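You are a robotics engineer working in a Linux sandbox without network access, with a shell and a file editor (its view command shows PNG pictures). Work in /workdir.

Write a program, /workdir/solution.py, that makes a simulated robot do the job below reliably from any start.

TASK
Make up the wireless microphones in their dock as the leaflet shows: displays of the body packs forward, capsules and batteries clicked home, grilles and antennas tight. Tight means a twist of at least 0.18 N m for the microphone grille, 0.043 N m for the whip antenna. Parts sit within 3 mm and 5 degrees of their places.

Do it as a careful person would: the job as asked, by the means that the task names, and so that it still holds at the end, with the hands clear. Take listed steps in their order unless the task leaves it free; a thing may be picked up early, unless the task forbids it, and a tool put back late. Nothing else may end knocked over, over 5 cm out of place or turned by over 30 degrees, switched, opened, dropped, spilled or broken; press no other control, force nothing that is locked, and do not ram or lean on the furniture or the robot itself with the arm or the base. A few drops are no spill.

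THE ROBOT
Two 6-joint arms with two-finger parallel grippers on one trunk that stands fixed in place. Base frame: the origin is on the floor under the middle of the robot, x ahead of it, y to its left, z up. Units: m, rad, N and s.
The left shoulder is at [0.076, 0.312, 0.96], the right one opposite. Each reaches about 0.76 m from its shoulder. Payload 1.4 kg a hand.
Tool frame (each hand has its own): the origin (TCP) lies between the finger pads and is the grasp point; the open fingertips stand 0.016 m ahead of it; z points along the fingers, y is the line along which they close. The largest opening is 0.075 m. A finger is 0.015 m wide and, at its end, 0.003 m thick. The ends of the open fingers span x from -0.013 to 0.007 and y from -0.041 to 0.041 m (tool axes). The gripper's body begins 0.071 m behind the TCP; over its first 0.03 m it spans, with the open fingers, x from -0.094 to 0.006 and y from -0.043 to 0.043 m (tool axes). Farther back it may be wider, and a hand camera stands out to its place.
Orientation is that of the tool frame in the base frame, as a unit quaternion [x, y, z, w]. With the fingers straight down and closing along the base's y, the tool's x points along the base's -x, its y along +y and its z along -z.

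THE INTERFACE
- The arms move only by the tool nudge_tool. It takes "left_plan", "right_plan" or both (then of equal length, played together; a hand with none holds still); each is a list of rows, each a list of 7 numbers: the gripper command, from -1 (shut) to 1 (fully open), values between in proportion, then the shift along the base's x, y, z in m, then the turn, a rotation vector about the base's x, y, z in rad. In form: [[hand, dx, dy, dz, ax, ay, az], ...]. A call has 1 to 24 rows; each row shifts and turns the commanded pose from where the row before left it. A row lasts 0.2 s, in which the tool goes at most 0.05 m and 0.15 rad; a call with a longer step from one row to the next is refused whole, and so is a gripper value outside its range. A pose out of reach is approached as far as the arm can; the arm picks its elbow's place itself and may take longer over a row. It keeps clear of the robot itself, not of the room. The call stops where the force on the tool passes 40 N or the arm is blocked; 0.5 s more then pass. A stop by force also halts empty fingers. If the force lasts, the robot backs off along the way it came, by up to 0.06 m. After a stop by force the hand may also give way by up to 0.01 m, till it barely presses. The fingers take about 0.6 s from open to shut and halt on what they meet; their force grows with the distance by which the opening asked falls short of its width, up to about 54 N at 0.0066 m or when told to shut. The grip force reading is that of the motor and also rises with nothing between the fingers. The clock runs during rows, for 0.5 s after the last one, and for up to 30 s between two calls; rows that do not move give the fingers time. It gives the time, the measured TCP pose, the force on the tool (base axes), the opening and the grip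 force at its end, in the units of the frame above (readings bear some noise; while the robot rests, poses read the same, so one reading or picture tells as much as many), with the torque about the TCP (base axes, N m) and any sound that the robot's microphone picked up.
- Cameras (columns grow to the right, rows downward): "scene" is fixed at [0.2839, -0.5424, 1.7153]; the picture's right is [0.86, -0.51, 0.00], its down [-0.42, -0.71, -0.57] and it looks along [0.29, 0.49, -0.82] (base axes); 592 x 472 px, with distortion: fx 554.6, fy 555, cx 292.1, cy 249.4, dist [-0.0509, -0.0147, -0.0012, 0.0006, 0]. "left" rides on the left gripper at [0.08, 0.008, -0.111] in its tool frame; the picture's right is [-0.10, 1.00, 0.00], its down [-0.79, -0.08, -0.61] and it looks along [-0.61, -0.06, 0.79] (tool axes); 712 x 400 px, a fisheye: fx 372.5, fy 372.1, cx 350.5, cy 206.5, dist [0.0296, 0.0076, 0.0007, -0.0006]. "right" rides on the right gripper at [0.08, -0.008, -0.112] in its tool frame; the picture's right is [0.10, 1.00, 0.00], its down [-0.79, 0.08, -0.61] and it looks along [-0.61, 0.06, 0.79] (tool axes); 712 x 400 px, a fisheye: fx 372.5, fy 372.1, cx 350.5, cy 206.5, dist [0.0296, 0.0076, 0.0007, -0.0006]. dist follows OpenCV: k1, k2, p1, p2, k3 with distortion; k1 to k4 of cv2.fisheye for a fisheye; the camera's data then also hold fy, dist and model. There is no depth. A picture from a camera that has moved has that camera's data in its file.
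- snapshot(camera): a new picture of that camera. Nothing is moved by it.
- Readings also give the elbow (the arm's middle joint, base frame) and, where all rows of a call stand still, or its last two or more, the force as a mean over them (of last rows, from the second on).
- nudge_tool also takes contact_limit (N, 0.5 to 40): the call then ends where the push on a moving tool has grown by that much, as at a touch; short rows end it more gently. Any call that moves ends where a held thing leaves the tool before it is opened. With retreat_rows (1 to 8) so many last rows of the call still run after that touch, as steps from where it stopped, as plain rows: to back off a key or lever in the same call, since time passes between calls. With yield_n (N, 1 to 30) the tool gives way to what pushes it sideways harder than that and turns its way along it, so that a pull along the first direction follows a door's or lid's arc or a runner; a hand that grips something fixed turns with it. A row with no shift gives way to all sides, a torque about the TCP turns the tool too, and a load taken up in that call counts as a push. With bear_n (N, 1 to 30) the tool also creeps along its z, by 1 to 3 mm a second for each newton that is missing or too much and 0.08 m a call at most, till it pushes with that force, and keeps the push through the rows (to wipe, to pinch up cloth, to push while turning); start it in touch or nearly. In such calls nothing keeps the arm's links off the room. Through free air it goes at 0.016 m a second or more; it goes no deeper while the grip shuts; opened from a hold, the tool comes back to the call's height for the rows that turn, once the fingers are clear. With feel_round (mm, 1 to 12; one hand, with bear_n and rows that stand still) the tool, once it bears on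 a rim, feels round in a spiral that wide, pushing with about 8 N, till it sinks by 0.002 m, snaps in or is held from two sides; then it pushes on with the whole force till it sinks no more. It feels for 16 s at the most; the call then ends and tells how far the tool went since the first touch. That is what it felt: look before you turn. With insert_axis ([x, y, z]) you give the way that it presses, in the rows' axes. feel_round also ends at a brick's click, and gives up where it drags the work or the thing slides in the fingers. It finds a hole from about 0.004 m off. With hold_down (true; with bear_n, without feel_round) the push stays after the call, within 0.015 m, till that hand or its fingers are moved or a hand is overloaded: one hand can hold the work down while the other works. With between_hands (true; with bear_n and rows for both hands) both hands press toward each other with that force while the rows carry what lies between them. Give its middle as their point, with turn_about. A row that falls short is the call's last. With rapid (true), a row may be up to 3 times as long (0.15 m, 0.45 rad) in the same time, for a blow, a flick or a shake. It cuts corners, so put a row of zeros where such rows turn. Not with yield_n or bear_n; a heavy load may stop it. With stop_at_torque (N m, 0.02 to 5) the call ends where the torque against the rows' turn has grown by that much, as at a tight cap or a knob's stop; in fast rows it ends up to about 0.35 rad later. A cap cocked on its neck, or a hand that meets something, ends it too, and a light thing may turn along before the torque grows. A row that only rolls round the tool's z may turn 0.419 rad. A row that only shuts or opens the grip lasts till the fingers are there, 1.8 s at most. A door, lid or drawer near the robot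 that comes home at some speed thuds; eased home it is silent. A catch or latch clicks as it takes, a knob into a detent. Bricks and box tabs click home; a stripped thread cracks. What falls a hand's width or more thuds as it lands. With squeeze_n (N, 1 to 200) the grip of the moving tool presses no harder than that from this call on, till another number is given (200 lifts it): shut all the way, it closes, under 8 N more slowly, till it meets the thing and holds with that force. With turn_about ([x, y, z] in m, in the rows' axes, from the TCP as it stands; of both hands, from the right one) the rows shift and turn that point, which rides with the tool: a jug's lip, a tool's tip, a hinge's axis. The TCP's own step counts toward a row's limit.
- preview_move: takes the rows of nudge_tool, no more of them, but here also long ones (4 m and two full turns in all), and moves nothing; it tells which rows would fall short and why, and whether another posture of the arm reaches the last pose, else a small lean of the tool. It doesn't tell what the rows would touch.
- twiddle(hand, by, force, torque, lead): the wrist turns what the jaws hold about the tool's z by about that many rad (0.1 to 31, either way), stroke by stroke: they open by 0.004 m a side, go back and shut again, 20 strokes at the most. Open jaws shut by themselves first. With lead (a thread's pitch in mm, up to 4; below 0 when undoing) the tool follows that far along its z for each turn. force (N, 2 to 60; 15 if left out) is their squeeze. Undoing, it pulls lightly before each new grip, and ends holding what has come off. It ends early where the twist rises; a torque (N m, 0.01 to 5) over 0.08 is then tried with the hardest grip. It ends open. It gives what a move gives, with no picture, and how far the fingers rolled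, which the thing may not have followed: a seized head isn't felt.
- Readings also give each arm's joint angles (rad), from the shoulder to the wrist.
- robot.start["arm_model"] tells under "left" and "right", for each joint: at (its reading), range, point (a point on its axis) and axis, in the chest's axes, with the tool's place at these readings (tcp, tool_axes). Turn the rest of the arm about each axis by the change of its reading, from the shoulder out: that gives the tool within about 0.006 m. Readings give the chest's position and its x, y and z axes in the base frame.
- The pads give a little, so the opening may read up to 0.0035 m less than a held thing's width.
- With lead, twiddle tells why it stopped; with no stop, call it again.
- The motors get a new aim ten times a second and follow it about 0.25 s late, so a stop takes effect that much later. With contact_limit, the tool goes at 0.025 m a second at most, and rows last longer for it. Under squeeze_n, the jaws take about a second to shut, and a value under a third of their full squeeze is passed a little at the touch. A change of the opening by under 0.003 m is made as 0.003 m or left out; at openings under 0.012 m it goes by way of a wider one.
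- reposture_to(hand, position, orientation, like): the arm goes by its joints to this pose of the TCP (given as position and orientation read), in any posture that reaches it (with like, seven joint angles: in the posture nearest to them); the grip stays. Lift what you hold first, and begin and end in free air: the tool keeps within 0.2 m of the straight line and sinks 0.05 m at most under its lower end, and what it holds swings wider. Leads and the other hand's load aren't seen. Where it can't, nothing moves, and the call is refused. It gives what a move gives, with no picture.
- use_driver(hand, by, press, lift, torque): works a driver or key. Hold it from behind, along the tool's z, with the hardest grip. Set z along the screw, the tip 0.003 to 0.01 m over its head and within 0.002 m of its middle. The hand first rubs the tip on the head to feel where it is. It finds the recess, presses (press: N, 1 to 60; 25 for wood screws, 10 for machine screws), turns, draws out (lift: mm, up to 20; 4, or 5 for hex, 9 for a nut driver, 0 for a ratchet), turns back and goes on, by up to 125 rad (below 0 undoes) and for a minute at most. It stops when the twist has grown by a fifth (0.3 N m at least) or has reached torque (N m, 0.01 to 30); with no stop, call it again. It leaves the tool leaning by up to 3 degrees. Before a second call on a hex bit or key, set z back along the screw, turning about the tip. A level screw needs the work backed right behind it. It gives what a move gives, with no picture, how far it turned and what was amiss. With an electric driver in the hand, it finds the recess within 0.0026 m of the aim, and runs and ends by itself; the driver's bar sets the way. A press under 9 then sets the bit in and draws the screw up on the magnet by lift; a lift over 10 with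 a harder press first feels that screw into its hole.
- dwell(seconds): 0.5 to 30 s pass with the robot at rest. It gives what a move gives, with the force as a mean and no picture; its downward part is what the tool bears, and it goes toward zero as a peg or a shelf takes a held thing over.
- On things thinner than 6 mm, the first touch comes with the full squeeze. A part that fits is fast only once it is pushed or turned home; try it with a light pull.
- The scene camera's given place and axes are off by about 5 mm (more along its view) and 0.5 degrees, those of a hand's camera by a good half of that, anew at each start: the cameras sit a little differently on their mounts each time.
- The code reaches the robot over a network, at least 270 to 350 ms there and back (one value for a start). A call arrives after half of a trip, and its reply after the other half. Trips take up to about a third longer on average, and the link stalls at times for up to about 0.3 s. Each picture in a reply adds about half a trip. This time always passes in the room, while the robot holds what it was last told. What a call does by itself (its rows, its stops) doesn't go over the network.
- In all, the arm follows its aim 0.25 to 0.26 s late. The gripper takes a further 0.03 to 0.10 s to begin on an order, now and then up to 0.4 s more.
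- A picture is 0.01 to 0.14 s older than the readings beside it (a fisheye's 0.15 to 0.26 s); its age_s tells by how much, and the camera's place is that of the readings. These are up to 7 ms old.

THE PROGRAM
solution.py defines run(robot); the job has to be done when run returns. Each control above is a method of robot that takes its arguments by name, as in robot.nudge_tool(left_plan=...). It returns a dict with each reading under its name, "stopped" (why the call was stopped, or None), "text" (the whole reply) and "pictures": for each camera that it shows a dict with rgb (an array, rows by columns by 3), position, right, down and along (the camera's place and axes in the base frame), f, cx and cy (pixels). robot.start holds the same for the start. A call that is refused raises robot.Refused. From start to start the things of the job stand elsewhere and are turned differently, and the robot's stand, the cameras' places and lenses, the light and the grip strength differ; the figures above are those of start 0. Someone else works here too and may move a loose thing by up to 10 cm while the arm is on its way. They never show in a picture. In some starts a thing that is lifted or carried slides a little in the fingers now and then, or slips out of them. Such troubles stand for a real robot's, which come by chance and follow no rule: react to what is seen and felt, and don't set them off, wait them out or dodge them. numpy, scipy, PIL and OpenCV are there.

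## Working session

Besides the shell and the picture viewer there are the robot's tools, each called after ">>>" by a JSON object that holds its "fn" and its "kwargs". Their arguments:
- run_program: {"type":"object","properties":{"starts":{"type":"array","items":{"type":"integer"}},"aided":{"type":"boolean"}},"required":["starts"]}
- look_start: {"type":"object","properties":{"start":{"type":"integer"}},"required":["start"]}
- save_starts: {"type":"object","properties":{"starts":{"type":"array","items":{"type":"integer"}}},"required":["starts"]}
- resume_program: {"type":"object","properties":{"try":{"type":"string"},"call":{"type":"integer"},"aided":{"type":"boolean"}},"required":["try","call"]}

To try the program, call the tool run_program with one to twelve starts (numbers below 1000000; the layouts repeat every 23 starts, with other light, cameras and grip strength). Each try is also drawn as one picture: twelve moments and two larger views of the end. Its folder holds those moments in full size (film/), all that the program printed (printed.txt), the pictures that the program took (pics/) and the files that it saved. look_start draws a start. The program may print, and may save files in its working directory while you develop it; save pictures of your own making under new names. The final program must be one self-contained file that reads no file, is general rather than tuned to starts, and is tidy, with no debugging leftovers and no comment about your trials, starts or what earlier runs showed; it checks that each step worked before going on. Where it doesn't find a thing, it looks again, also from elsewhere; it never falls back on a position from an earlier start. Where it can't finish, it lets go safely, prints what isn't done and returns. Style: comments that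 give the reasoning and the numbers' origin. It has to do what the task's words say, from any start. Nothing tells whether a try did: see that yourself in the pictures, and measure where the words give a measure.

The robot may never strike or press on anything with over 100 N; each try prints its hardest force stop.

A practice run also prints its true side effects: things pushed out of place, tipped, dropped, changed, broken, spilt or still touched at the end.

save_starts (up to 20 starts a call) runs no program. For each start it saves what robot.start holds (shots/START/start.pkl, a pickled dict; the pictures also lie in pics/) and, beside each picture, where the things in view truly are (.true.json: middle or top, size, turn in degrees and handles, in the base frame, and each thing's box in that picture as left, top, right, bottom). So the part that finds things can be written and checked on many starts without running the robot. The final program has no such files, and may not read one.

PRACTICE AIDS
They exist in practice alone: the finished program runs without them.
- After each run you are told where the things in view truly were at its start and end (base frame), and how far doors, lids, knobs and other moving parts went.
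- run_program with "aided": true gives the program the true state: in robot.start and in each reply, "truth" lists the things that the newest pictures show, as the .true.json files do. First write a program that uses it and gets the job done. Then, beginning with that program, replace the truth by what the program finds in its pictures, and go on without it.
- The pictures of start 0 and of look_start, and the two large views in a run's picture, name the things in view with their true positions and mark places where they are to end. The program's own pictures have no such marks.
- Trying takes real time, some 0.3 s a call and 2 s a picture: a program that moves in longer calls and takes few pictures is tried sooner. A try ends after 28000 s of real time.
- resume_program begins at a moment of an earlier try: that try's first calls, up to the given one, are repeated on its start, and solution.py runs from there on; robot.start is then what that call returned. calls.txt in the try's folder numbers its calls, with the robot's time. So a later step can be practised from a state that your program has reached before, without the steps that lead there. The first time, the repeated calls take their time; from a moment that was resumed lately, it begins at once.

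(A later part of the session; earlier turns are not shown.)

```bash
cd /workdir; cat > dev/log.sh <<'E'
#!/bin/sh
# dev/log.sh RUN : headlines and troubles of a run
grep -v "^   look\|^   register\|^   stroke sq\|^   hop\|^   set in\|^   lowered\|^   seen\|^   press [0-9]\|^CHECK\|^   result\|^   strokes\|^  legs\|snap\|click" /workdir/runs/$1*/dbg.txt | cut -c1-${W:-170} | awk '/^==/{printf "%s%s;", (e?"\n":""), substr($0,3); e=0; next} {printf "\n%s",$0; e=1}'
echo
E
chmod +x dev/log.sh; dev/log.sh 043_start70; echo; dev/log.sh 043_start74
```

```text
 the dock  t=0; CH1 handle  t=72;
CH1 handle: the handle is not where it was thought to be
 CH1 handle  t=86; CH2 handle  t=130;
   [99] left hand out of reach, approached as far as the arm can: row 1 (row 1: the arm can't take that pose from this posture; short by 0.0 m and 0.07 rad)
   [100] surprise [  -1.    33.2   20.6 -113.9   -4.7   -2.7] [-0.6 -1.4 -0.2] q [ -65.2   82.3  201.3 -103.2   13.3   -1. ] F [ 4.3 -2.4 -2.7]
CH2 handle: the left arm did not get where it was sent
 CH2 handle  t=206; CH1 red ring  t=206; CH2 blue ring  t=283; CH1 capsule  t=331; CH2 capsule  t=398;
CH2 capsule: the capsule is not where it was thought to be
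 CH2 capsule  t=420;
CH2 capsule: the CH2 capsule does not sit in its place
 CH2 capsule  t=521;
   [327] stops so far: 1 | stopped in row 4 (left hand): the arm was blocked (hand on something outside); the commanded pose is now the measured one
CH2 capsule: the left arm was stopped: stopped in row 4 (left hand): the arm was blocked (hand on something outside); the commanded pose is now the measured one
   [330] surprise [ -5.3   6.6 -40.3  30.9 -10.  -63.3] [ 4.1 -4.   8.5] q [ 80.5 -20.7 174.  126.9   0.9   6.3] F [2.9 2.3 1.4]
the left arm did not get where it was sent
 CH2 capsule  t=608;
   [338] surprise [-2.9 20.7 12.3 10.4 24.8 13. ] [ -0.3   1.3 -20.1] q [ -39.7   93.2  107.1    9.8 -100.6   44.7] F [ 0.3 -1.   3.6]
CH2 capsule: the left arm did not get where it was sent
 CH2 capsule  t=632;
   [364] heard: pop | stops so far: 1
CH2 capsule: a pose is out of reach of the left arm
 CH2 capsule  t=731;
   [494] stops so far: 2 | stopped in row 3 (left hand): the arm was blocked (hand on something outside); the commanded pose is now the measured one
CH2 capsule: the left arm was stopped: stopped in row 3 (left hand): the arm was blocked (hand on something outside); the commanded pose is now the measured one
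   [504] surprise [ -30.    42.3   46.4 -172.3   46.2  -38.2] [ -7.9 -11.9 -37.6] q [ 71.8  99.2 183.5 115.5 -85.6 -71.9] F [-7.   4.6 19.3]
the left arm did not get where it was sent
   [508] surprise [ 18.1  22.3 -45.3  65.7 -38.3  19.4] [-0.6  2.1 -2.4] q [ -7.6  55.6 202.5   5.3   0.8   5.4] F [-2.4  0.1  1. ]
the left arm did not get where it was sent
 CH1 grille  t=881;
   pair cost 4.8
   [682] right hand out of reach, approached as far as the arm can: row 4 (row 4: the arm would meet the other arm; short by 0.008 m and 0.0 rad) | stops so far: 2
   [688] right hand out of reach, approached as far as the arm can: row 1 (row 1: the arm would meet the other arm; short by 0.012 m and 0.017 rad) | stops so far: 2
   [688] surprise [ -7.5  50.6   9.1 -80.5   5.3  11.5] [ 16.7   2.6 -21.6] q [31.4 70.7 97.9 86.8 -2.9  6.6] F [-3.2 -0.4  0.5]
CH1 grille: the right arm did not get where it was sent
   [690] left hand out of reach, approached as far as the arm can: row 1 (row 1: the arm would meet the other arm; short by 0.025 m and 0.035 rad) | stops so far: 2
   [691] left hand out of reach, approached as far as the arm can: row 1 (row 1: the arm would meet the other arm; short by 0.03 m and 0.035 rad) | stops so far: 2
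   [692] surprise [ 1672.4 -1761.3  1268.   1481.7 -1052.1   143.8] [700.  787.  405.7] q [-87.2 157.9  42.9 -17.8 105.1 -14.4] F [-9.2  7.2 11.4]
the left arm did not get where it was sent
 CH1 grille  t=1300;
   pair cost 4.0
   [700] surprise [ 10.1 -17.   60.  -68.5  -6.9  62.1] [ 1.2 10.9 -0.8] q [-94.3 115.3 125.4 -54.9  89.9 -20.9] F [-5.7  6.5  2.8]
CH1 grille: the left arm did not get where it was sent
 CH1 grille  t=1322;
   pair cost 4.0
   [722] right hand out of reach, approached as far as the arm can: row 2 (row 2: the arm would meet the other arm; short by 0.012 m and 0.017 rad) | stops so far: 2
   [723] right hand out of reach, approached as far as the arm can: row 1 (row 1: the arm would meet the other arm; short by 0.013 m and 0.035 rad) | stops so far: 2
   [724] right hand out of reach, approached as far as the arm can: row 1 (row 1: the arm would meet the other arm; short by 0.004 m and 0.0 rad) | stops so far: 2
   [725] right hand out of reach, approached as far as the arm can: row 1 (row 1: the arm would meet the other arm; short by 0.003 m and 0.0 rad) | stops so far: 2
   [726] right hand out of reach, approached as far as the arm can: row 1 (row 1: the arm would meet the other arm; short by 0.003 m and 0.0 rad) | stops so far: 2
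CH1 grille: the fingers did not get round the grille
   [729] left hand out of reach, approached as far as the arm can: row 10 (row 10: the arm can't take that pose from this posture; short by 0.019 m and 0.035 rad) | stops
   [729] surprise [ 306.2  795.4 -174.4   85.2 -186.6   -1.5] [105.1  66.9 -47.7] q [  49.4 -100.6  187.6  122.2   18.6    0.1] F [ 0.7  0.7 -2.1]
the left arm did not get where it was sent
   [730] right hand out of reach, approached as far as the arm can: row 22 (row 22: joint 4 at its end (1 is at the shoulder); short by 0.031 m and 0.087 rad) | stops so 
   [731] surprise [ -66.3 -112.8  261.   -95.1    7.     3.2] [-30.6   4.8 -38.8] q [-73.4  -8.7 144.  139.7  -0.7  -0.3] F [ 1.2 -1.2  1.9]
the right arm did not get where it was sent
 CH1 grille  t=1384;
   pair cost 4.2
   [753] right hand out of reach, approached as far as the arm can: row 2 (row 2: the arm would meet the other arm; short by 0.006 m and 0.0 rad) | stops so far: 2
   [754] right hand out of reach, approached as far as the arm can: row 1 (row 1: the arm would meet the other arm; short by 0.003 m and 0.0 rad) | stops so far: 2
CH1 grille: the fingers did not get round the grille
   [759] left hand out of reach, approached as far as the arm can: row 1 (row 1: the arm would meet the other arm; short by 0.03 m and 0.035 rad) | stops so far: 2
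   [760] surprise [1771.7 -343.9 -675.3 1065.9 -807.5 1579.5] [316.3 370.3 110.5] q [ -97.2   14.3  237.7   23.5   80.5 -158. ] F [-0.6 -2.1  2. ]
the left arm did not get where it was sent
   [761] right hand out of reach, approached as far as the arm can: row 21 (row 21: joint 4 at its end (1 is at the shoulder); short by 0.024 m and 0.07 rad) | stops so f
   [762] surprise [ -47.9  -81.1  260.3 -141.2    2.9   11.4] [-14.5  -2.  -44.3] q [-75.2 -11.9 144.2 144.3  -0.3  -1.1] F [ 2.3 -1.7  2.9]
the right arm did not get where it was sent
 CH1 grille  t=1446;
   pair cost 4.2
   [786] right hand out of reach, approached as far as the arm can: row 2 (row 2: the arm would meet the other arm; short by 0.0 m and 0.105 rad) | stops so far: 2
   [786] surprise [  56.6  137.2 -258.3  247.1 -322.6  598.7] [-4.   3.  -6.8] q [31.4 77.4 97.5 78.8 -2.3  4.9] F [-4.  -1.7 -0.5]
CH1 grille: the right arm did not get where it was sent
   [788] left hand out of reach, approached as far as the arm can: row 1 (row 1: the arm would meet the other arm; short by 0.025 m and 0.017 rad) | stops so far: 2
   [789] left hand out of reach, approached as far as the arm can: row 1 (row 1: the arm would meet the other arm; short by 0.03 m and 0.035 rad) | stops so far: 2
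   [790] surprise [ 1645.4 -1575.3   838.9  1824.4  -815.6    85.9] [660.9 823.2 364.7] q [-84.5 139.5  85.7 -51.5  81.5  -8.6] F [-12.4   6.4  12.5]
the left arm did not get where it was sent
 CH1 grille  t=1514;
   pair cost 4.4
   [808] right hand out of reach, approached as far as the arm can: row 4 (row 4: the arm would meet the other arm; short by 0.009 m and 0.0 rad) | stops so far: 2
   [814] right hand out of reach, approached as far as the arm can: row 1 (row 1: the arm would meet the other arm; short by 0.007 m and 0.0 rad) | stops so far: 2
   [814] surprise [ -0.5  43.6  -2.4 -36.7  -3.4   1.9] [  8.4   1.9 -18.5] q [31.2 73.4 97.6 83.  -2.4  7. ] F [-3.6 -1.  -0.4]
CH1 grille: the right arm did not get where it was sent
   [816] left hand out of reach, approached as far as the arm can: row 1 (row 1: the arm would meet the other arm; short by 0.028 m and 0.035 rad) | stops so far: 2
   [817] left hand out of reach, approached as far as the arm can: row 1 (row 1: the arm would meet the other arm; short by 0.046 m and 0.087 rad) | stops so far: 2
   [817] surprise [ 1637.5 -1495.7   802.3  1608.7  -803.    199.9] [599.5 856.6 357.4] q [-83.7 131.5  89.3 -30.   80.3 -20. ] F [ 0.1 -2.   0.9]
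the left arm did not get where it was sent
 CH3 black pack  t=1568; CH4 beige pack  t=1640; CH3 antenna  t=1756; CH4 antenna  t=2046; CH3 battery  t=2379;
   press with right tilt 40 cost 1.1
 CH4 battery  t=2508;
   press with left tilt 30 cost 1.1
 CH2 capsule  t=2676;
CH2 capsule: a pose is out of reach of the left arm
 CH2 capsule  t=2740; CH1 grille  t=2778;
   pair cost 4.3
   [1437] right hand out of reach, approached as far as the arm can: row 1 (row 1: the arm would meet the other arm; short by 0.006 m and 0.017 rad) | stops so far: 2
   [1437] surprise [ -0.2  43.4 -12.  -32.5   5.7   1. ] [  8.7   3.8 -15.4] q [ 32.   72.1 100.9  80.7  -2.1   1.2] F [-3.5 -1.8 -0.3]
CH1 grille: the right arm did not get where it was sent
   [1439] left hand out of reach, approached as far as the arm can: row 1 (row 1: the arm would meet the other arm; short by 0.024 m and 0.052 rad) | stops so far: 2
   [1440] left hand out of reach, approached as far as the arm can: row 1 (row 1: the arm would meet the other arm; short by 0.027 m and 0.035 rad) | stops so far: 2
   [1440] surprise [ 1631.1 -1511.2   817.6  1600.5  -769.8   192.1] [599.1 860.3 363.5] q [-83.1 132.7  87.8 -29.3  76.7 -19.2] F [-1.1  2.6  1.8]
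the left arm did not get where it was sent
 CH1 grille  t=2836;
   pair cost 4.3
   [1458] right hand out of reach, approached as far as the arm can: row 3 (row 3: the arm would meet the other arm; short by 0.009 m and 0.017 rad) | stops so far: 2
   [1458] surprise [ -1.6  16.7  37.7 -73.9   3.1   4.5] [  9.3   2.9 -14.4] q [30.9 67.2 99.4 87.9  1.5 -2.1] F [-0.6  0.   2.4]
CH1 grille: the right arm did not get where it was sent
   [1460] left hand out of reach, approached as far as the arm can: row 1 (row 1: the arm would meet the other arm; short by 0.007 m and 0.017 rad) | stops so far: 2
   [1461] left hand out of reach, approached as far as the arm can: row 3 (row 3: the arm would meet the other arm; short by 0.006 m and 0.0 rad) | stops so far: 2
   [1461] surprise [ 1636.7 -1378.9   675.9  1458.   -819.6   406.8] [539.3 869.7 337.3] q [-83.7 117.2 102.3 -15.1  81.8 -40.7] F [  5.  -13.1  -3.7]
the left arm did not get where it was sent
   [1462] right hand out of reach, approached as far as the arm can: row 1 (row 1: the arm would meet the other arm; short by 0.041 m and 0.07 rad) | stops so far: 2
   [1464] left hand out of reach, approached as far as the arm can: row 12 (row 12: joint 4 at its end (1 is at the shoulder); short by 0.011 m and 0.017 rad) | stops so 
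 CH1 grille  t=2895;
   pair cost 3.8
   [1488] right hand out of reach, approached as far as the arm can: row 1 (row 1: the arm would meet the other arm; short by 0.003 m and 0.0 rad) | stops so far: 2
   [1489] right hand out of reach, approached as far as the arm can: row 1 (row 1: the arm would meet the other arm; short by 0.003 m and 0.0 rad) | stops so far: 2
CH1 grille: the fingers did not get round the grille
   [1494] left hand out of reach, approached as far as the arm can: row 1 (row 1: the arm would meet the other arm; short by 0.027 m and 0.052 rad) | stops so far: 2
   [1495] left hand out of reach, approached as far as the arm can: row 11 (row 11: the arm would meet the robot's body; short by 0.008 m and 0.017 rad) | stops so far: 2
   [1495] surprise [1791.2 -365.3 -648.3 1102.5 -819.3 1275.3] [338.  384.3 123.3] q [ -99.1   16.4  234.9   19.8   81.8 -127.5] F [1.5 2.6 1.1]
the left arm did not get where it was sent
   [1496] right hand out of reach, approached as far as the arm can: row 22 (row 22: joint 4 at its end (1 is at the shoulder); short by 0.018 m and 0.052 rad) | stops so
   [1497] surprise [  -4.3  -81.4  217.8 -107.    -5.4   37.9] [ -9.8   9.5 -34.9] q [-79.6 -11.8 148.3 140.7   0.5  -3.8] F [ 2.7 -1.2  4.6]
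the right arm did not get where it was sent
 CH1 grille  t=2957;
   pair cost 4.2
   [1512] surprise [-18.1 -37.8  24.3  16.    1.1 -17.4] [ -5.1 -12.5   9.3] q [32.4 67.  98.9 87.2  1.4  0.6] F [-1.1  0.2  0.2]
CH1 grille: the right arm did not get where it was sent
 CH1 grille  t=3008;
   pair cost 4.1
CH1 grille: the fingers did not get round the handle
 CH1 grille  t=3044;
   pair cost 4.2
   [1540] surprise [-22.1 -33.1  13.3  25.2   1.8 -22.2] [ -4.3 -14.7   9.8] q [32.4 68.  97.  88.6  2.1  1.3] F [2.8 1.5 0.4]
CH1 grille: the right arm did not get where it was sent
   [1543] left hand out of reach, approached as far as the arm can: row 15 (row 15: the arm can't take that pose from this posture; short by 0.006 m and 0.017 rad) | stop
   [1544] surprise [ 69.4  63.3  50.2 322.8 375.1  14.4] [-80.6  35.4 -94.3] q [ 73.1 -26.2 164.7  98.3 -37.3  -1.4] F [1.2 2.2 2.8]
the left arm did not get where it was sent
 CH2 grille  t=3092;
   pair cost 4.6
   [1704] right hand out of reach, approached as far as the arm can: row 4 (row 4: the arm would meet the other arm; short by 0.006 m and 0.0 rad) | stops so far: 2
   [1706] right hand out of reach, approached as far as the arm can: row 1 (row 1: the arm would meet the other arm; short by 0.005 m and 0.017 rad) | stops so far: 2
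   [1710] right hand out of reach, approached as far as the arm can: row 1 (row 1: the arm would meet the other arm; short by 0.011 m and 0.0 rad) | stops so far: 2
   [1710] surprise [ -6.5  46.5  -3.3 -44.1   2.4 -10. ] [ 11.1   1.5 -18.6] q [ 45.9  69.4 102.5  79.6  -1.7   4.5] F [3.7 2.4 2.1]
CH2 grille: the right arm did not get where it was sent
   [1712] left hand out of reach, approached as far as the arm can: row 1 (row 1: the arm would meet the other arm; short by 0.028 m and 0.035 rad) | stops so far: 2
   [1713] left hand out of reach, approached as far as the arm can: row 1 (row 1: the arm would meet the other arm; short by 0.042 m and 0.052 rad) | stops so far: 2
   [1713] surprise [ 1625.1 -1328.6   450.2  1645.8 -1039.1   365.2] [501.2 765.8 337.9] q [-82.5 114.4 124.8 -33.8 103.9 -36.5] F [ 1.2 -1.9 -0.8]
the left arm did not get where it was sent
 CH2 grille  t=3503;
   pair cost 4.3
   [1737] right hand out of reach, approached as far as the arm can: row 2 (row 2: the arm would meet the other arm; short by 0.011 m and 0.0 rad) | stops so far: 2
   [1738] right hand out of reach, approached as far as the arm can: row 1 (row 1: the arm would meet the other arm; short by 0.007 m and 0.0 rad) | stops so far: 2
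   [1739] right hand out of reach, approached as far as the arm can: row 1 (row 1: the arm would meet the other arm; short by 0.004 m and 0.0 rad) | stops so far: 2
   [1740] right hand out of reach, approached as far as the arm can: row 1 (row 1: the arm would meet the other arm; short by 0.003 m and 0.0 rad) | stops so far: 2
   [1741] right hand out of reach, approached as far as the arm can: row 1 (row 1: the arm would meet the other arm; short by 0.003 m and 0.0 rad) | stops so far: 2
CH2 grille: the fingers did not get round the grille
   [1743] left hand out of reach, approached as far as the arm can: row 1 (row 1: the arm would meet the other arm; short by 0.026 m and 0.035 rad) | stops so far: 2
   [1744] left hand out of reach, approached as far as the arm can: row 8 (row 8: joint 6 at its end (1 is at the shoulder); short by 0.006 m and 0.017 rad) | stops so fa
   [1744] surprise [1993.8 -768.2 -116.7  597.1 -918.3 2029.3] [508.9 500.  169.9] q [-119.4   57.5  182.3   69.7   91.9 -202.9] F [0.2 4.1 0.9]
the left arm did not get where it was sent
   [1745] right hand out of reach, approached as far as the arm can: row 24 (row 24: joint 4 at its end (1 is at the shoulder); short by 0.024 m and 0.07 rad) | stops so 
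   [1746] surprise [-41.7 -54.7  94.  -13.1  -0.4  19.5] [-19.5   4.4 -12.6] q [-75.8 -14.5 160.6 131.3   0.   -1.9] F [ 2.4 -1.3  2.9]
the right arm did not get where it was sent
 CH2 grille  t=3567;
   pair cost 4.2
   [1769] right hand out of reach, approached as far as the arm can: row 2 (row 2: the arm would meet the other arm; short by 0.011 m and 0.0 rad) | stops so far: 2
   [1769] surprise [ -0.1  46.8 -15.8 -15.3  -6.4  -1.1] [  6.4   1.8 -17.4] q [ 45.2  69.4 106.4  73.4   0.1   3.1] F [-6.3 -3.3 -2. ]
CH2 grille: the right arm did not get where it was sent
   [1771] left hand out of reach, approached as far as the arm can: row 1 (row 1: the arm would meet the other arm; short by 0.027 m and 0.035 rad) | stops so far: 2
   [1772] left hand out of reach, approached as far as the arm can: row 1 (row 1: the arm would meet the other arm; short by 0.026 m and 0.052 rad) | stops so far: 2
   [1772] surprise [ 1597.4 -1249.7   248.5  1874.5  -863.    259.6] [485.8 750.  302.5] q [-79.7 106.4 145.  -56.1  86.3 -26. ] F [ 1.4 -1.6  0.3]
the left arm did not get where it was sent
 CH2 grille  t=3629;
   pair cost 4.4
   [1799] right hand out of reach, approached as far as the arm can: row 2 (row 2: the arm would meet the other arm; short by 0.011 m and 0.0 rad) | stops so far: 2
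   [1800] right hand out of reach, approached as far as the arm can: row 1 (row 1: the arm would meet the other arm; short by 0.003 m and 0.017 rad) | stops so far: 2
CH2 grille: the fingers did not get round the grille
   [1805] left hand out of reach, approached as far as the arm can: row 1 (row 1: the arm would meet the other arm; short by 0.026 m and 0.035 rad) | stops so far: 2
   [1806] left hand out of reach, approached as far as the arm can: row 1 (row 1: the arm would meet the other arm; short by 0.042 m and 0.07 rad) | stops so far: 2
   [1806] surprise [ 1598.  -1266.6   302.3  1864.1  -862.7   235.5] [492.2 767.  304.1] q [-79.8 108.1 139.6 -54.8  86.3 -23.6] F [-0.6 -0.1  1.6]
the left arm did not get where it was sent
   [1807] right hand out of reach, approached as far as the arm can: row 24 (row 24: joint 4 at its end (1 is at the shoulder); short by 0.033 m and 0.105 rad) | stops so
   [1808] surprise [-66.7 -48.3  96.2 -15.4 -14.8  25.9] [-24.6  -3.2 -14.8] q [-73.3 -15.1 160.4 131.6   1.5  -2.6] F [ 1.6 -2.   1.3]
the right arm did not get where it was sent
 CH2 grille  t=3702;
   pair cost 4.3
   [1832] right hand out of reach, approached as far as the arm can: row 2 (row 2: the arm would meet the other arm; short by 0.011 m and 0.0 rad) | stops so far: 2
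   [1832] surprise [  0.1  36.9  -5.6 -36.3  -0.8   1. ] [  8.    3.8 -13.6] q [ 44.7  69.3 107.5  73.7   0.7   0.8] F [-3.9 -0.6 -1.4]
CH2 grille: the right arm did not get where it was sent
   [1834] left hand out of reach, approached as far as the arm can: row 1 (row 1: the arm would meet the other arm; short by 0.028 m and 0.035 rad) | stops so far: 2
   [1835] surprise [1698.3 -573.8 -547.7 1268.6 -667.4 1403.5] [367.7 442.5 171.4] q [ -89.8   37.8  225.3    3.6   66.4 -140.3] F [-1.5  0.4  2.2]
the left arm did not get where it was sent
 CH2 grille  t=3760;
   pair cost 4.3
   [1861] right hand out of reach, approached as far as the arm can: row 1 (row 1: the arm would meet the other arm; short by 0.004 m and 0.0 rad) | stops so far: 2
   [1862] right hand out of reach, approached as far as the arm can: row 1 (row 1: the arm would meet the other arm; short by 0.005 m and 0.017 rad) | stops so far: 2
CH2 grille: the fingers did not get round the grille
   [1867] left hand out of reach, approached as far as the arm can: row 1 (row 1: the arm would meet the other arm; short by 0.027 m and 0.035 rad) | stops so far: 2
   [1868] surprise [1462.  -780.  -177.4 1149.9 -561.4  976. ] [236.8 581.2 252.8] q [-66.2  58.8 187.9  15.6  55.8 -97.6] F [ 0.1 -0.9  1.1]
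the left arm did not get where it was sent
   [1869] right hand out of reach, approached as far as the arm can: row 24 (row 24: joint 4 at its end (1 is at the shoulder); short by 0.023 m and 0.07 rad) | stops so 
   [1870] surprise [  4.1 -46.4  76.4 -16.4 -28.1  56.5] [-9.8  8.6 -9.6] q [-80.4 -15.3 162.4 131.7   2.8  -5.6] F [ 2.6 -3.4  3.6]
the right arm did not get where it was sent
not done: CH1 grille
not done: CH2 grille

 the dock  t=0; CH1 handle  t=65;
   [26] surprise [  0.9 -34.5  68.  -34.    2.3   3.6] [-1.4  1.6  0.2] q [-39.2 125.4  45.3 139.9  -3.2 -28.9] F [-8.   3.4  1.4]
CH1 handle: the left arm did not get where it was sent
 CH1 handle  t=77; CH2 handle  t=136; CH1 red ring  t=283; CH2 blue ring  t=336; CH1 capsule  t=394; CH2 capsule  t=513; CH1 grille  t=624;
   pair cost 4.3
CH1 grille: the fingers did not get round the grille
 CH1 grille  t=999;
   pair cost 4.3
 CH2 grille  t=1070;
   pair cost 4.3
   [663] right hand out of reach, approached as far as the arm can: row 1 (row 1: the arm would meet the other arm; short by 0.011 m and 0.017 rad)
   [663] surprise [ -1.   44.6 -13.1 -15.6   1.4  -3. ] [  5.5   1.5 -17.6] q [33.5 78.1 91.2 88.5  3.2  4.7] F [-4.1 -1.9 -0.4]
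CH2 grille: the right arm did not get where it was sent
   [665] left hand out of reach, approached as far as the arm can: row 1 (row 1: the arm would meet the other arm; short by 0.016 m and 0.017 rad)
   [666] surprise [1792.3 -630.9 -392.9  884.7 -867.1 1728.3] [346.2 445.3 163.7] q [ -99.2   43.4  209.6   41.3   86.5 -172.8] F [ 0.3 -0.6  1.8]
the left arm did not get where it was sent
 CH2 grille  t=1440;
   pair cost 3.7
   [687] right hand out of reach, approached as far as the arm can: row 6 (row 6: the arm would meet the other arm; short by 0.0 m and 0.07 rad)
   [687] surprise [ 12.9  16.6 -29.1  40.8 -54.5  78.6] [-1.8  0.5 -1.3] q [ 41.4  71.3 115.5  62.4 -31.6  43.9] F [-4.9 -3.4 -1.1]
CH2 grille: the right arm did not get where it was sent
 CH2 grille  t=1499;
   pair cost 4.3
CH2 grille: the fingers did not get round the handle
 CH2 grille  t=1536;
   pair cost 4.1
   [724] right hand out of reach, approached as far as the arm can: row 3 (row 3: the arm would meet the other arm; short by 0.001 m and 0.087 rad)
   [724] surprise [  47.3  149.2 -280.1  251.3 -259.1  498.1] [-1.2  4.2 -4.9] q [35.5 83.2 88.1 88.6 -8.3 21.6] F [-0.1  0.1 -0.1]
CH2 grille: the right arm did not get where it was sent
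 CH2 grille  t=1592;
   pair cost 4.0
   [748] right hand out of reach, approached as far as the arm can: row 3 (row 3: the arm would meet the other arm; short by 0.0 m and 0.07 rad)
   [748] surprise [  48.3  141.7 -254.3  232.9 -252.8  475.5] [-2.2  4.4 -8.1] q [35.2 82.9 87.3 89.2 -8.6 23.3] F [3.  0.8 1.6]
CH2 grille: the right arm did not get where it was sent
 CH2 grille  t=1648;
   pair cost 4.0
   [772] right hand out of reach, approached as far as the arm can: row 2 (row 2: the arm would meet the other arm; short by 0.0 m and 0.07 rad)
   [772] surprise [  49.3  142.9 -262.3  237.1 -256.4  477.4] [-1.5  4.7 -6.4] q [35.  82.9 87.8 89.  -8.  23. ] F [-5.3 -2.4 -1.9]
CH2 grille: the right arm did not get where it was sent
 CH3 black pack  t=1709; CH4 beige pack  t=1820; CH3 antenna  t=2068;
CH3 antenna: the antenna is not where it was thought to be
 CH3 antenna  t=2094; CH4 antenna  t=2405; CH3 battery  t=2791;
   press with right tilt 40 cost 1.2
 CH4 battery  t=2949;
CH4 battery: the battery is not where it was thought to be
 CH4 battery  t=2970;
CH4 battery: the battery is not where it was thought to be
 CH4 battery  t=2988;
   press with right tilt 40 cost 1.0
 CH2 grille  t=3384;
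   pair cost 3.6
   [1668] stopped in row 22 (right hand): the held thing left the tool; the commanded pose is now the measured one
CH2 grille: the right arm was stopped: stopped in row 22 (right hand): the held thing left the tool; the commanded pose is now the measured one
 CH2 grille  t=3501;
   pair cost 3.9
   [1694] right hand out of reach, approached as far as the arm can: row 3 (row 3: the arm would meet the other arm; short by 0.011 m and 0.0 rad)
   [1694] surprise [ -1.4  49.2 -19.3 -32.    1.8 -11.5] [ 11.    2.9 -15.8] q [34.4 70.7 97.3 90.1  0.2 11.1] F [-5.6 -1.4 -2.4]
CH2 grille: the right arm did not get where it was sent
   [1696] left hand out of reach, approached as far as the arm can: row 1 (row 1: the arm would meet the other arm; short by 0.012 m and 0.017 rad)
   [1697] left hand out of reach, approached as far as the arm can: row 12 (row 12: joint 6 at its end (1 is at the shoulder); short by 0.006 m and 0.017 rad)
   [1697] surprise [ 2095.   -249.8  -268.2  -108.7 -1041.2  2050.1] [274.7 392.7 -26.5] q [-129.5    5.   197.1  140.4  104.3 -205. ] F [ 1.  4. -1.]
the left arm did not get where it was sent
 CH2 grille  t=3554;
   pair cost 3.9
   [1712] right hand out of reach, approached as far as the arm can: row 3 (row 3: the arm would meet the other arm; short by 0.007 m and 0.0 rad)
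   [1713] right hand out of reach, approached as far as the arm can: row 1 (row 1: the arm would meet the other arm; short by 0.006 m and 0.017 rad)
   [1714] right hand out of reach, approached as far as the arm can: row 1 (row 1: the arm would meet the other arm; short by 0.005 m and 0.0 rad)
   [1715] right hand out of reach, approached as far as the arm can: row 1 (row 1: the arm would meet the other arm; short by 0.004 m and 0.0 rad)
   [1718] right hand out of reach, approached as far as the arm can: row 2 (row 2: the arm would meet the other arm; short by 0.012 m and 0.0 rad)
   [1718] surprise [ -9.6  77.  -14.5 -70.7  17.8 -11.1] [ 18.7   3.7 -28.2] q [33.6 71.  99.6 87.   0.5 10.4] F [-3.1 -0.8  0.2]
CH2 grille: the right arm did not get where it was sent
   [1720] left hand out of reach, approached as far as the arm can: row 1 (row 1: the arm would meet the other arm; short by 0.014 m and 0.017 rad)
   [1721] surprise [1600.6 -840.  -348.5 1427.1 -516.7 1262.5] [400.6 533.5 253.6] q [ -80.1   64.6  205.1  -12.4   51.5 -126.2] F [-5.6  2.3 11. ]
the left arm did not get where it was sent
 CH2 grille  t=3608;
   pair cost 3.7
   [1733] surprise [-15.9 -21.7 -13.1  50.7   4.9 -10. ] [ -5.7 -10.7  10.7] q [ 34.7  66.7 103.1  84.9   1.1  10.6] F [3.3 0.9 1.4]
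CH2 grille: the right arm did not get where it was sent
   [1735] left hand out of reach, approached as far as the arm can: row 1 (row 1: the arm would meet the other arm; short by 0.005 m and 0.017 rad)
   [1736] left hand out of reach, approached as far as the arm can: row 1 (row 1: the arm would meet the other arm; short by 0.042 m and 0.052 rad)
   [1736] surprise [ 1635.7 -1350.3   488.8  1795.   -783.6   209.1] [570.5 821.5 320.8] q [-83.6 116.2 120.9 -48.7  78.3 -20.9] F [ 4.1 -3.4 -2.3]
the left arm did not get where it was sent
 CH2 grille  t=3655;
   pair cost 3.8
   [1753] surprise [-20.6 -47.2  30.   19.1  12.7 -15.3] [ -6.6 -12.7  12.2] q [35.7 70.  97.2 89.3 -0.6 11.7] F [1.1 1.5 1.5]
CH2 grille: the right arm did not get where it was sent
 CH2 grille  t=3703;
   pair cost 3.9
   [1766] surprise [-24.8 -41.5  16.2  23.3  18.6 -17.5] [ -4.4 -13.3  13.5] q [ 36.3  68.5 100.3  87.7  -1.5  12. ] F [-8.8 -2.9 -3.3]
CH2 grille: the right arm did not get where it was sent
   [1768] left hand out of reach, approached as far as the arm can: row 2 (row 2: the arm would meet the other arm; short by 0.009 m and 0.0 rad)
   [1769] left hand out of reach, approached as far as the arm can: row 1 (row 1: the arm would meet the other arm; short by 0.049 m and 0.07 rad)
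   [1769] surprise [ 1641.7 -1329.3   429.9  1863.1  -783.6   202.4] [579.2 808.  310.5] q [-84.2 114.2 126.8 -55.5  78.3 -20.2] F [ 3.7 -3.3 -3.6]
the left arm did not get where it was sent
not done: CH2 grille
```

```bash
cd /workdir; cat > dev/log.py <<'E'
# python3 dev/log.py RUN : headlines and troubles of a run, repeated ones once
import sys,glob,re
for run in sys.argv[1:]:
    seen={}; out=''; n=0; extra=''
    for l in open(sorted(glob.glob(f'/workdir/runs/{run}*/dbg.txt'))[-1]):
        l=l.rstrip(); m=re.search(r'\[(\d+)\]',l[:22]); n=int(m[1]) if m else n
        if l.startswith('=='):
            m=re.match(r'== (.*?)  t=(\d+)',l); head=m[1].replace('CH','').replace(' ','')[:5]
            out+=' %s@%s'%(head,m[2]) if head not in out[-14:] else '+'
        elif 'short by' in l: extra=' {%s}'%re.search(r'row \d+: (.*?)[;(]',l)[1][-22:]
        elif 'heard' in l and 'snap' not in l and 'click' not in l: out+=' <%d %s>'%(n,re.search(r'heard: (\w+)',l)[1])
        elif l and not l.startswith((' ','CHECK')):
            k=re.sub(r'\(hand on.*|; the comm.*|stopped in row \d+ \(\w+ hand\): ','',l.split(': ',1)[-1] if not l.startswith('not') else l).replace('the ','')[:60]+extra; extra=''
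            if k in seen: out+=' #%d[%d]'%(seen[k],n)
            else: seen[k]=len(seen); out+='\n  #%d[%d] %s;'%(seen[k],n,k)
    print(run,out)
E
python3 dev/log.py 043_start75 043_start76 043_start78
```

```text
043_start75  thedo@0 1hand@76 2hand@128 1redr@187 2blue@251
  #0[188] right arm did not get where it was sent {the arm is stretched}; #0[194] 2blue@366
  #1[473] CH2 blue ring did not go in;
  #2[477] right arm did not get where it was sent; 2blue@722 #1[742] 2blue@1059 #1[1032] 2blue@1421 #1[1339] 2blue@1802 #2[1346]
  #3[1351] no place to put blue ring down; #3[1352] #3[1353] 1caps@1815 #3[1353] 1caps@1815 #3[1356] 1caps@1815 #3[1359] 1caps@1815 #3[1362] 1caps@1815 #3[1365] 1caps@1815 #3[1368] #3[1372] #3[1373] #3[1374] 2caps@1815 #3[1374] 2caps@1815 #3[1377] 2caps@1815 #3[1380] 2caps@1815 #3[1383] 2caps@1815 #3[1386] 2caps@1815 #3[1389] #3[1393] #3[1394] #3[1395] 3blac@1815 #3[1395] 3blac@1815 #3[1398] 3blac@1815 #3[1401] 3blac@1815 #3[1404] 3blac@1815 #3[1407] 3blac@1815 #3[1410] #3[1414] #3[1415] #3[1416] 4beig@1815 #3[1416] 4beig@1815 #3[1419] 4beig@1815 #3[1422] 4beig@1815 #3[1425] 4beig@1815 #3[1428] 4beig@1815 #3[1431] #3[1435] #3[1436] #3[1437] 2blue@1815 #1[1666] 2blue@2187 <1783 thud>
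  #4[1783] right arm was stopped: held thing left tool;
  #5[1783] blue ring slipped out of right hand; 2blue@2340
  #6[1845] it is nowhere to be seen; 2blue@2502 #6[1901] 2blue@2644 #6[1960] 2blue@2795 #6[2015] 1caps@2947
  #7[2023] fingers did not get round capsule; 1caps@2972 2caps@3060
  #8[2407] CH2 capsule did not go in; 2caps@3498 #8[2705] 2caps@3895 <2744 thud>
  #9[2747] left arm did not get where it was sent; #9[2750] 2caps@3965
  #10[2790] left arm was stopped: force on tool passed its limit at 284 ; 2caps@4042
  #11[2831] left arm was stopped: force on tool passed its limit at 43 N; 2caps@4112 #2[2873]
  #12[2878] capsule is gone from its place; 1gril@4212 #2[2931] 1gril@4365
  #13[2968] right arm did not get where it was sent { meet the robot's body}; 1gril@4467 #2[3047] #2[3071] 1gril@4751
  #14[3184] left arm did not get where it was sent {uld meet the other arm};
  #15[3189] right arm did not get where it was sent {uld meet the other arm}; 1gril@5081 #9[3194] 1gril@5097 #14[3223] #15[3228] 3blac@5169 #2[3239] 3blac@5198 #9[3269] 3blac@5268 4beig@5328 3ante@5464
  #16[3462] fingers did not get round antenna; 3ante@5608 #2[3481] 3ante@5637 #16[3490] 3ante@5663 4ante@5924 #9[3598] 3batt@6322 4batt@6514
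  #17[3868] a pose is out of reach of right arm; 4batt@6558 #9[3891] 4batt@6595 #9[3893] 4batt@6608 #9[3895] 4batt@6621 #9[3897] 4batt@6633 #9[3899]
  #18[3908] not done: CH2 blue ring;
  #19[3908] not done: CH2 capsule;
  #20[3908] not done: CH1 grille;
  #21[3908] not done: CH2 grille;
  #22[3908] not done: CH4 battery;
043_start76  thedo@0 1hand@64
  #0[41] left arm did not get where it was sent; 1hand@99 2hand@173 1redr@231 2blue@304 1caps@376 2caps@449
  #1[302] right arm did not get where it was sent {uld meet the other arm}; 2caps@548 1gril@548
  #2[446] a pose is out of reach of left arm; 1gril@933
  #3[464] right arm did not get where it was sent; #3[467] 1gril@964
  #4[469] it is nowhere to be seen; 1gril@964 #4[472] 1gril@964 #4[475] 1gril@964 #4[478] 2gril@1001 #3[497] #0[678] 2gril@1445
  #5[701] grille lies otherwise than planned for; 2gril@1500
  #6[731] CH2 grille does not sit in its place; 2gril@1588 #3[757] #3[760] 2gril@1616 #3[1078] 2gril@2040 #3[1086]
  #7[1092] no place to put grille down; #7[1093] #7[1094] 3blac@2056 #7[1094] 3blac@2056 #7[1097] 3blac@2056 #7[1100] 3blac@2056 #7[1103] 3blac@2056 #7[1106] 3blac@2056 #7[1109] #7[1113] #7[1114] #7[1115] 4beig@2056 #7[1115] 4beig@2056 #7[1118] 4beig@2056 #7[1121] 4beig@2056 #7[1124] 4beig@2056 #7[1127] 4beig@2056 #7[1130] #7[1134] #7[1135] #7[1136] 1hand@2056 #7[1136] 1hand@2056 #7[1139] 1hand@2056 #7[1142] 1hand@2056 #7[1145] 1hand@2056 #7[1148] 1hand@2056 #7[1151] #7[1155] #7[1156] #7[1157] 2gril@2056 #3[1158] #3[1161] 2gril@2159 #3[1165] #3[1168] 2gril@2174 #3[1172] #3[1175] 2gril@2190 #3[1179] #3[1182] 2gril@2205 #3[1186] #3[1189] 2gril@2219 #3[1193] #3[1196] #3[1201] #3[1214] 3blac@2270 4beig@2708 3ante@2909 4ante@3359 #0[1889] 4ante@3387
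  #8[2007] fingers did not get round antenna; 4ante@3584 3batt@3829
  #9[2093] battery is not where it was thought to be; 3batt@3847 #3[2097] 3batt@3866 #3[2099] 3batt@3877 #9[2102] 3batt@3890 #3[2106] 3batt@3908 #3[2108] 4batt@3918 #3[2233] 4batt@4111 #3[2273] #0[2274]
  #10[2278] not done: CH1 handle;
  #11[2278] not done: CH1 grille;
  #12[2278] not done: CH2 grille;
  #13[2278] not done: CH3 battery;
043_start78  thedo@0 1hand@67
  #0[272] CH1 handle did not go in; 1hand@410 2hand@460 1redr@561 2blue@653 1caps@713 2caps@820 1gril@890 2gril@1287
  #1[745] left arm did not get where it was sent; 2gril@1322 3blac@1763
  #2[1128] CH3 black pack did not go in; 3blac@2091
  #3[1134] no place to put black pack down; 3blac@2091 #3[1137] 3blac@2091 #3[1140] 3blac@2091 #3[1143] 3blac@2091 #3[1146] #3[1150] #3[1151] #3[1152] 4beig@2091 #3[1152] 4beig@2091 #3[1155] 4beig@2091 #3[1158] 4beig@2091 #3[1161] 4beig@2091 #3[1164] 4beig@2091 #3[1167] #3[1171] #3[1172] #3[1173] 3blac@2153 #3[1177] 3blac@2163 #3[1182] 3blac@2163 #3[1185] 3blac@2163 #3[1188] 3blac@2163 #3[1191] 3blac@2163 #3[1194] #3[1198] #3[1199] #3[1200] 4beig@2163 #3[1200] 4beig@2163 #3[1203] 4beig@2163 #3[1206] 4beig@2163 #3[1209] 4beig@2163 #3[1212] 4beig@2163 #3[1215] #3[1219] #3[1220] #3[1221] #3[1229] #3[1230] #3[1231]
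  #4[1231] not done: CH3 black pack;
  #5[1231] not done: CH4 beige pack;
  #6[1231] not done: CH3 antenna;
  #7[1231] not done: CH4 antenna;
  #8[1231] not done: CH3 battery;
  #9[1231] not done: CH4 battery;
```

View /workdir/runs/043_start70/film.png

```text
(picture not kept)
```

```bash
cd /workdir; awk '/== CH1 handle/{f=1} f' runs/043_start78/dbg.txt | head -42 | cut -c1-190; echo ....; awk '/== CH3 black/{f=1} f' runs/043_start78/dbg.txt | head -34 | cut -c1-190
```

```text
== CH1 handle  t=67
  legs [('left', 90, 3, 0.8, 3.1)]
   look 11 [27] left 1.8s  
   look 12 [33] left 0.7s  
   look 13 [38] left 0.5s  
   look 14 [41] left 0.4s  
   look 15 [43] right 2.1s poor:leaflet 30/0.58 -capsule ~dock
   look 16 [48] right 0.6s  +capsule
   look 17 [49] left 0.5s  
   hop [0. 0.] lined up [  3.    0.5   7.   -1.8 -15.9  -2.3] handle(633 116 884 y-149 t1)
   set in [-0.9 -0.2 -7.1 -0.2  4.3 -5.1] handle(631 116 869 y-149 t1)
   lowered 0 [  6.8  -8.   25.3 -14.  -72.  -42. ] handle(630 109 868 y-151 t5)
   lowered 2 [  0.7  -6.5   5.2  -9.6 -18.8 -24.1] handle(629 111 848 y-150 t4)
   lowered 5 [ -0.8  -5.1   1.7  -7.6  -5.7 -22.2] handle(630 112 846 y-150 t4)
   look 18 [59] right 0.6s  
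   look 19 [60] left 0.6s poor:beige pack 22/0.45, capsule 9/0.54 
   seen [ -4.8  -2.5   5.7  31.8  35.5 -13.8] handle(629 112 846 y-150 t4) dock(646 -6 765 y-78 t0)
   look 20 [62] left 0.5s  
   look 21 [64] right 0.4s  
   look 22 [65] left 0.5s  
   look 23 [67] right 0.4s  
   look 24 [68] left 0.5s  
   hop [0. 0.] lined up [ 0.9 -0.3  3.8  3.3  7.4  7.2] handle(633 116 880 y-150 t2)
   set in [-0.7  0.1 -5.   4.2 22.8 14. ] handle(633 116 871 y-150 t2)
   lowered 0 [  3.5  -8.   24.7 -17.1 -48.8 -43.7] handle(629 111 867 y-153 t4)
   lowered 2 [ -4.9  -1.7  -6.9   4.   18.  -10.4] handle(628 114 834 y-151 t2)
   look 25 [73] right 0.4s  
   look 26 [74] left 0.6s poor:capsule 17/0.53 
   seen [ -0.1  -0.7  -5.2  -0.7  11.7 -23.8] handle(628 114 834 y-151 t2) dock(646 -6 765 y-78 t0)
   look 27 [76] left 0.5s  
   look 28 [79] right 0.5s  
   look 29 [80] left 0.5s  
   look 30 [89] right 0.4s  
   look 31 [90] left 0.4s  
   hop [1.1 0. ] lined up [ 3.1 -1.7  8.1 11.7  3.5  9.2] handle(633 113 883 y-150 t2)
   set in [-2.  -1.4 -8.9 14.2 29.6 10.5] handle(630 113 866 y-150 t3)
   lowered 0 [-2.9 -1.  -4.3  3.1 18.9  2.3] handle(629 114 836 y-150 t2)
   look 32 [97] right 0.4s  
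   look 33 [98] left 0.6s poor:beige pack 33/0.00 
   seen [-5.  -4.  -3.1  0.2 21.2  9.7] handle(629 114 836 y-150 t2) dock(646 -6 765 y-78 t0)
   look 34 [100] left 0.5s  
   look 35 [104] right 0.5s  
....
== CH3 black pack  t=1763
  legs [('right', 10, 10, 0.5, 1.7), ('right', 75, 3, 2.1, 1.8)]
   look 240 [917] right 0.9s  
   look 241 [919] right 0.6s  
   look 242 [926] right 0.1s  
   look 243 [928] right 0.1s  
   look 244 [933] right 0.1s  
  legs [('right', 75, 3, 1.0, 1.8)]
   look 245 [937] right 0.1s  
   look 246 [940] right 0.1s  
   look 247 [946] right 0.1s  
   look 248 [948] right 0.5s poor:blue ring 11/0.25 
   look 249 [951] left 0.6s poor:blue ring 14/0.00 
   look 250 [954] left 0.6s poor:blue ring 14/0.00 
   look 251 [955] right 0.7s  
   hop [0. 0.] lined up [ 1.7  0.4  6.4  1.3 -4.9  6.2] black (665 -31 837 y-78 t0)
   set in [-1.   0.2 -5.2 -1.9  9.9  5.6] black (663 -32 826 y-78 t1)
   lowered 0 [ 13.2   2.   30.8  31.  -71.4 -16.9] black (667 -32 827 y-79 t6)
   look 252 [959] right 0.6s  
   look 253 [961] left 0.6s poor:blue ring 14/0.00 
   look 254 [962] right 0.6s  
   look 255 [966] left 0.6s poor:blue ring 15/0.00 
   look 256 [967] right 0.6s poor:red ring 27/0.45 
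   hop [0. 0.] lined up [1.9 1.  5.9 3.4 2.8 4. ] black (665 -31 837 y-78 t0)
   set in [ 0.7 -0.  -4.6 -0.8  6.2 -0.2] black (664 -32 827 y-78 t0)
   lowered 0 [ 11.1   1.9  31.5  24.9 -83.3  -5.6] black (666 -32 828 y-78 t2)
   look 257 [976] right 0.8s poor:red ring 27/0.42 
   look 258 [978] left 0.6s poor:battery 44/0.57, blue ring 15/0.00 
   look 259 [979] right 0.7s poor:red ring 27/0.39 
   hop [1.1 0. ] lined up [ 1.4  0.   4.9 -0.9 -1.8  7.8] black (665 -32 836 y-78 t0)
   set in [-1.  -0.3 -4.9 -8.9 11.3  6. ] black (663 -33 826 y-78 t1)
   lowered 0 [  8.8   5.5  38.1  14.7 -65.9  -5. ] black (668 -25 836 y-78 t4)
   look 260 [984] right 0.6s poor:red ring 26/0.51 
   look 261 [988] left 0.6s poor:blue ring 15/0.07 
```

```bash
cd /workdir; awk '/== CH3 black/{f=1} f' runs/043_start78/dbg.txt | grep "set in\|lowered\|seen" | sed -n 7,30p | cut -c1-100; cat dev/ovs.py; python3 dev/ovs.py 043_start78 2 0.5 - 25 26 250 251
```

```text
   set in [ 1.5 -0.1 -3.  -1.  -2.   1.2] black (664 -32 828 y-78 t1)
   lowered 0 [ 10.7   7.4  41.2  23.9 -87.4  -0.1] black (669 -23 839 y-78 t6)
   set in [-0.5  0.3 -4.6 -1.8  9.6  1.4] black (663 -32 827 y-78 t0)
   lowered 0 [  9.8   8.6  40.7  27.9 -77.    3. ] black (670 -25 838 y-78 t6)
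   set in [-0.2 -0.8 -4.3 -4.7 11.9  1.7] black (663 -32 827 y-78 t0)
   lowered 0 [  9.7   8.1  40.7  31.4 -74.5   1.7] black (669 -23 838 y-78 t5)
   set in [-0.4 -0.1 -4.  -0.3  7.2 -2.5] black (663 -32 828 y-79 t0)
   lowered 0 [  9.8   8.   40.   21.7 -73.5  -0.6] black (670 -25 838 y-78 t5)
   set in [-0.9 -0.7 -3.1  3.9  2.3 -3. ] black (662 -32 828 y-79 t1)
   lowered 0 [ 10.8   8.9  41.2  32.6 -77.6   4.2] black (671 -24 839 y-78 t6)
   set in [ 0.6 -3.8 -4.4 -4.3 11.6  2.4] black (663 -33 827 y-78 t0)
   lowered 0 [  8.3   8.5  41.1  20.9 -79.1   3. ] black (667 -22 839 y-78 t6)
   set in [ 1.1  1.7 -1.6  2.  -1.4 -1.4] black (664 -31 830 y-78 t1)
   set in [-2.9 -0.1 -3.8 -6.3  6.6  4.4] black (661 -32 828 y-78 t0)
   lowered 0 [  9.8   8.1  41.4  27.9 -82.4   2.7] black (669 -25 839 y-78 t6)
   set in [ 1.9  0.9 -2.4 -4.7  2.3  5.7] black (665 -31 829 y-78 t1)
   set in [-1.2 -1.  -3.2 -4.6 -3.5 -4.6] black (661 -32 829 y-79 t1)
   lowered 0 [  7.6   9.   41.1  32.1 -82.    1.7] black (667 -24 839 y-78 t6)
   set in [-1.8 -2.2 -4.  -4.2  5.8 -1.1] black (661 -34 828 y-78 t1)
   lowered 0 [  8.8   5.9  41.   26.6 -76.6   4.1] black (667 -25 839 y-78 t6)
import sys,glob,cv2,numpy as np
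# ovs.py RUN cols scale crop|- idx...
d=sorted(glob.glob(f'runs/{sys.argv[1]}*'))[-1]; cols=int(sys.argv[2]); sc=float(sys.argv[3]); ims=[]
for k in sys.argv[5:]:
    im=cv2.imread(f'{d}/ov/{int(k):03d}.jpg')
    if sys.argv[4]!='-': x0,y0,x1,y1=[2*int(v) for v in sys.argv[4].split(',')]; im=im[y0:y1,x0:x1]
    im=cv2.resize(im,None,fx=sc/2,fy=sc/2,interpolation=cv2.INTER_AREA); cv2.putText(im,k,(3,15),0,.6,(0,255,255),2); ims.append(im)
while len(ims)%cols: ims.append(0*ims[0])
cv2.imwrite('view/a.png',np.vstack([np.hstack(ims[i:i+cols]) for i in range(0,len(ims),cols)]))
```

View /workdir/view/a.png

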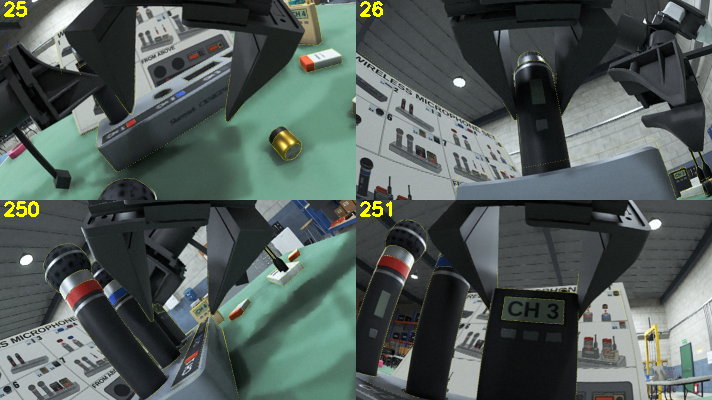

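```bash
cd /workdir; export OPENBLAS_NUM_THREADS=1; cat > dev/t24.py <<'E'
# python3 dev/t24.py RUN first last : calls with pose, force, and the aim's lead
from offline import *
G=load(); globals().update(G); import builtins; print=builtins.print
np.set_printoptions(precision=0,suppress=True,linewidth=200)
def q_of(r,side):
    a,m=r[side+'_joint angles'],1 if side=='left' else -1
    return np.array([-m*a[0],a[1],a[3],a[4],m*(a[5]-np.pi/2),-m*a[6]])
def T_of(r,side): return pose(Rotation.from_quat(r[side+'_orientation']).as_matrix(),r[side+'_position'])
if __name__=='__main__':
  d=sorted(glob.glob(f'runs/{sys.argv[1]}*'))[-1]; start,log=read_log(d); a,b=map(int,sys.argv[2:4]); aim={s:T_of(start,s) for s in BASE}
  for n,name,kw,r,look in log:
    if n>b: break
    if name!='nudge_tool':
        if n>=a: print(n,'look',look,kw['camera'])
        continue
    side='left' if 'left_plan' in kw else 'right'; rows=np.array(kw[side+'_plan'])
    for row in rows: aim[side]=moved(aim[side],row[1:])
    T=T_of(r,side)
    if r['stopped']: aim[side]=T
    if n>=a: print(n,side[0],len(rows),'g%.2f'%rows[-1,0],'w%.1f'%(r[side+'_width']*1e3),'p',T[:3,3]*1e3,'q',q_of(r,side)*100,'lead',(joints_for(side,aim[side])-joints_for(side,T))*1e3,'F',np.array(r[side+'_contact_force']),r['stopped'] or '',r.get('heard') or '','SHORT' if 'short' in r['text'] else '')
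E
python3 dev/t24.py 043_start78 946 960; python3 - <<'E'
import pickle,numpy as np
np.set_printoptions(precision=0,suppress=True)
d=pickle.load(open('runs/043_start78/ov/251.pkl','rb')); print(d['T'][:3,3]*1e3)
for n,T in d['bodies']: print(n,T[:3,3]*1e3,end='; ')
E
```

```text
946 look 247 right
947 r 17 g-1.00 w63.5 p [653. -28. 881.] q [ 50.  91. 153. -65. -28.   6.] lead [  2.   2.  -2. -19.  -1.  -5.] F [-7. -4.  1.]   
948 look 248 right
949 l 24 g0.21 w45.8 p [530. 173. 850.] q [-19.  49. 229. -74. -41.  80.] lead [-11.  -2.  18.  -6.   5.  -0.] F [-2.  0.  2.]   
950 l 7 g0.21 w45.8 p [549. 104. 845.] q [-31.  64. 217. -85. -44.  88.] lead [-8. 15. -6. -1.  8. -5.] F [-5.  2.  3.]   
951 look 249 left
952 r 2 g-1.00 w63.5 p [654. -33. 867.] q [ 49.  93. 152. -64. -28.   7.] lead [  1.   1.  -3. -17. -13.   7.] F [-5. -2.  1.]   
953 r 1 g-1.00 w63.5 p [656. -33. 871.] q [ 49.  93. 152. -65. -28.   7.] lead [ -1. -33.  15. -22. -13.   7.] F [ 3.  2. -4.]   
954 look 250 left
955 look 251 right
956 r 2 g-1.00 w63.5 p [654. -33. 859.] q [ 49.  95. 152. -66. -28.   8.] lead [ -3.   1.  16. -17.  -8.   1.] F [-3. -2.  0.]   
957 r 6 g-1.00 w63.7 p [661. -31. 858.] q [ 49. 100. 152. -79. -31.   8.] lead [ 3. 38. -6. 22.  6.  9.] F [-10.  -4.   7.]   
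958 r 2 g-1.00 w63.5 p [661. -30. 872.] q [ 50.  97. 152. -77. -31.   8.] lead [  4. -28.  -2. -11.  -9.   3.] F [ 3.  1. -4.]   
959 look 252 right
960 r 8 g-1.00 w63.5 p [653. -32. 867.] q [ 50. 100. 160. -98. -31.   2.] lead [  7.   3.   9. -27. -13.  -5.] F [ 3.  1. -0.]   
[533. -72. 812.]
holder [ 441. -218.  742.]; black pack [660. -35. 793.]; beige pack [ 671. -281.  741.]; battery [ 354. -358.  749.]; grille [640.  36. 898.]; battery [ 560. -236.  749.]; red ring [623. 112. 886.]; antenna [ 439. -156.  746.]; capsule [640.  36. 907.]; blue ring [642.  37. 886.]; antenna [ 440. -196.  746.]; leaflet [751.  65. 745.]; dock [644.  -8. 741.]; handle [624. 112. 752.]; handle [642.  38. 752.]; grille [623. 111. 898.]; capsule [624. 112. 908.]; finger [647.  -6. 869.]; finger [660. -68. 869.]; palm [654. -37. 869.]; palm [553. 104. 831.]; finger [537.  95. 818.]; finger [570. 113. 844.]; 
```

```bash
cd /workdir; python3 dev/ovs.py 043_start78 2 0.85 - 14 16 17 25
```

```text
(no output)
```

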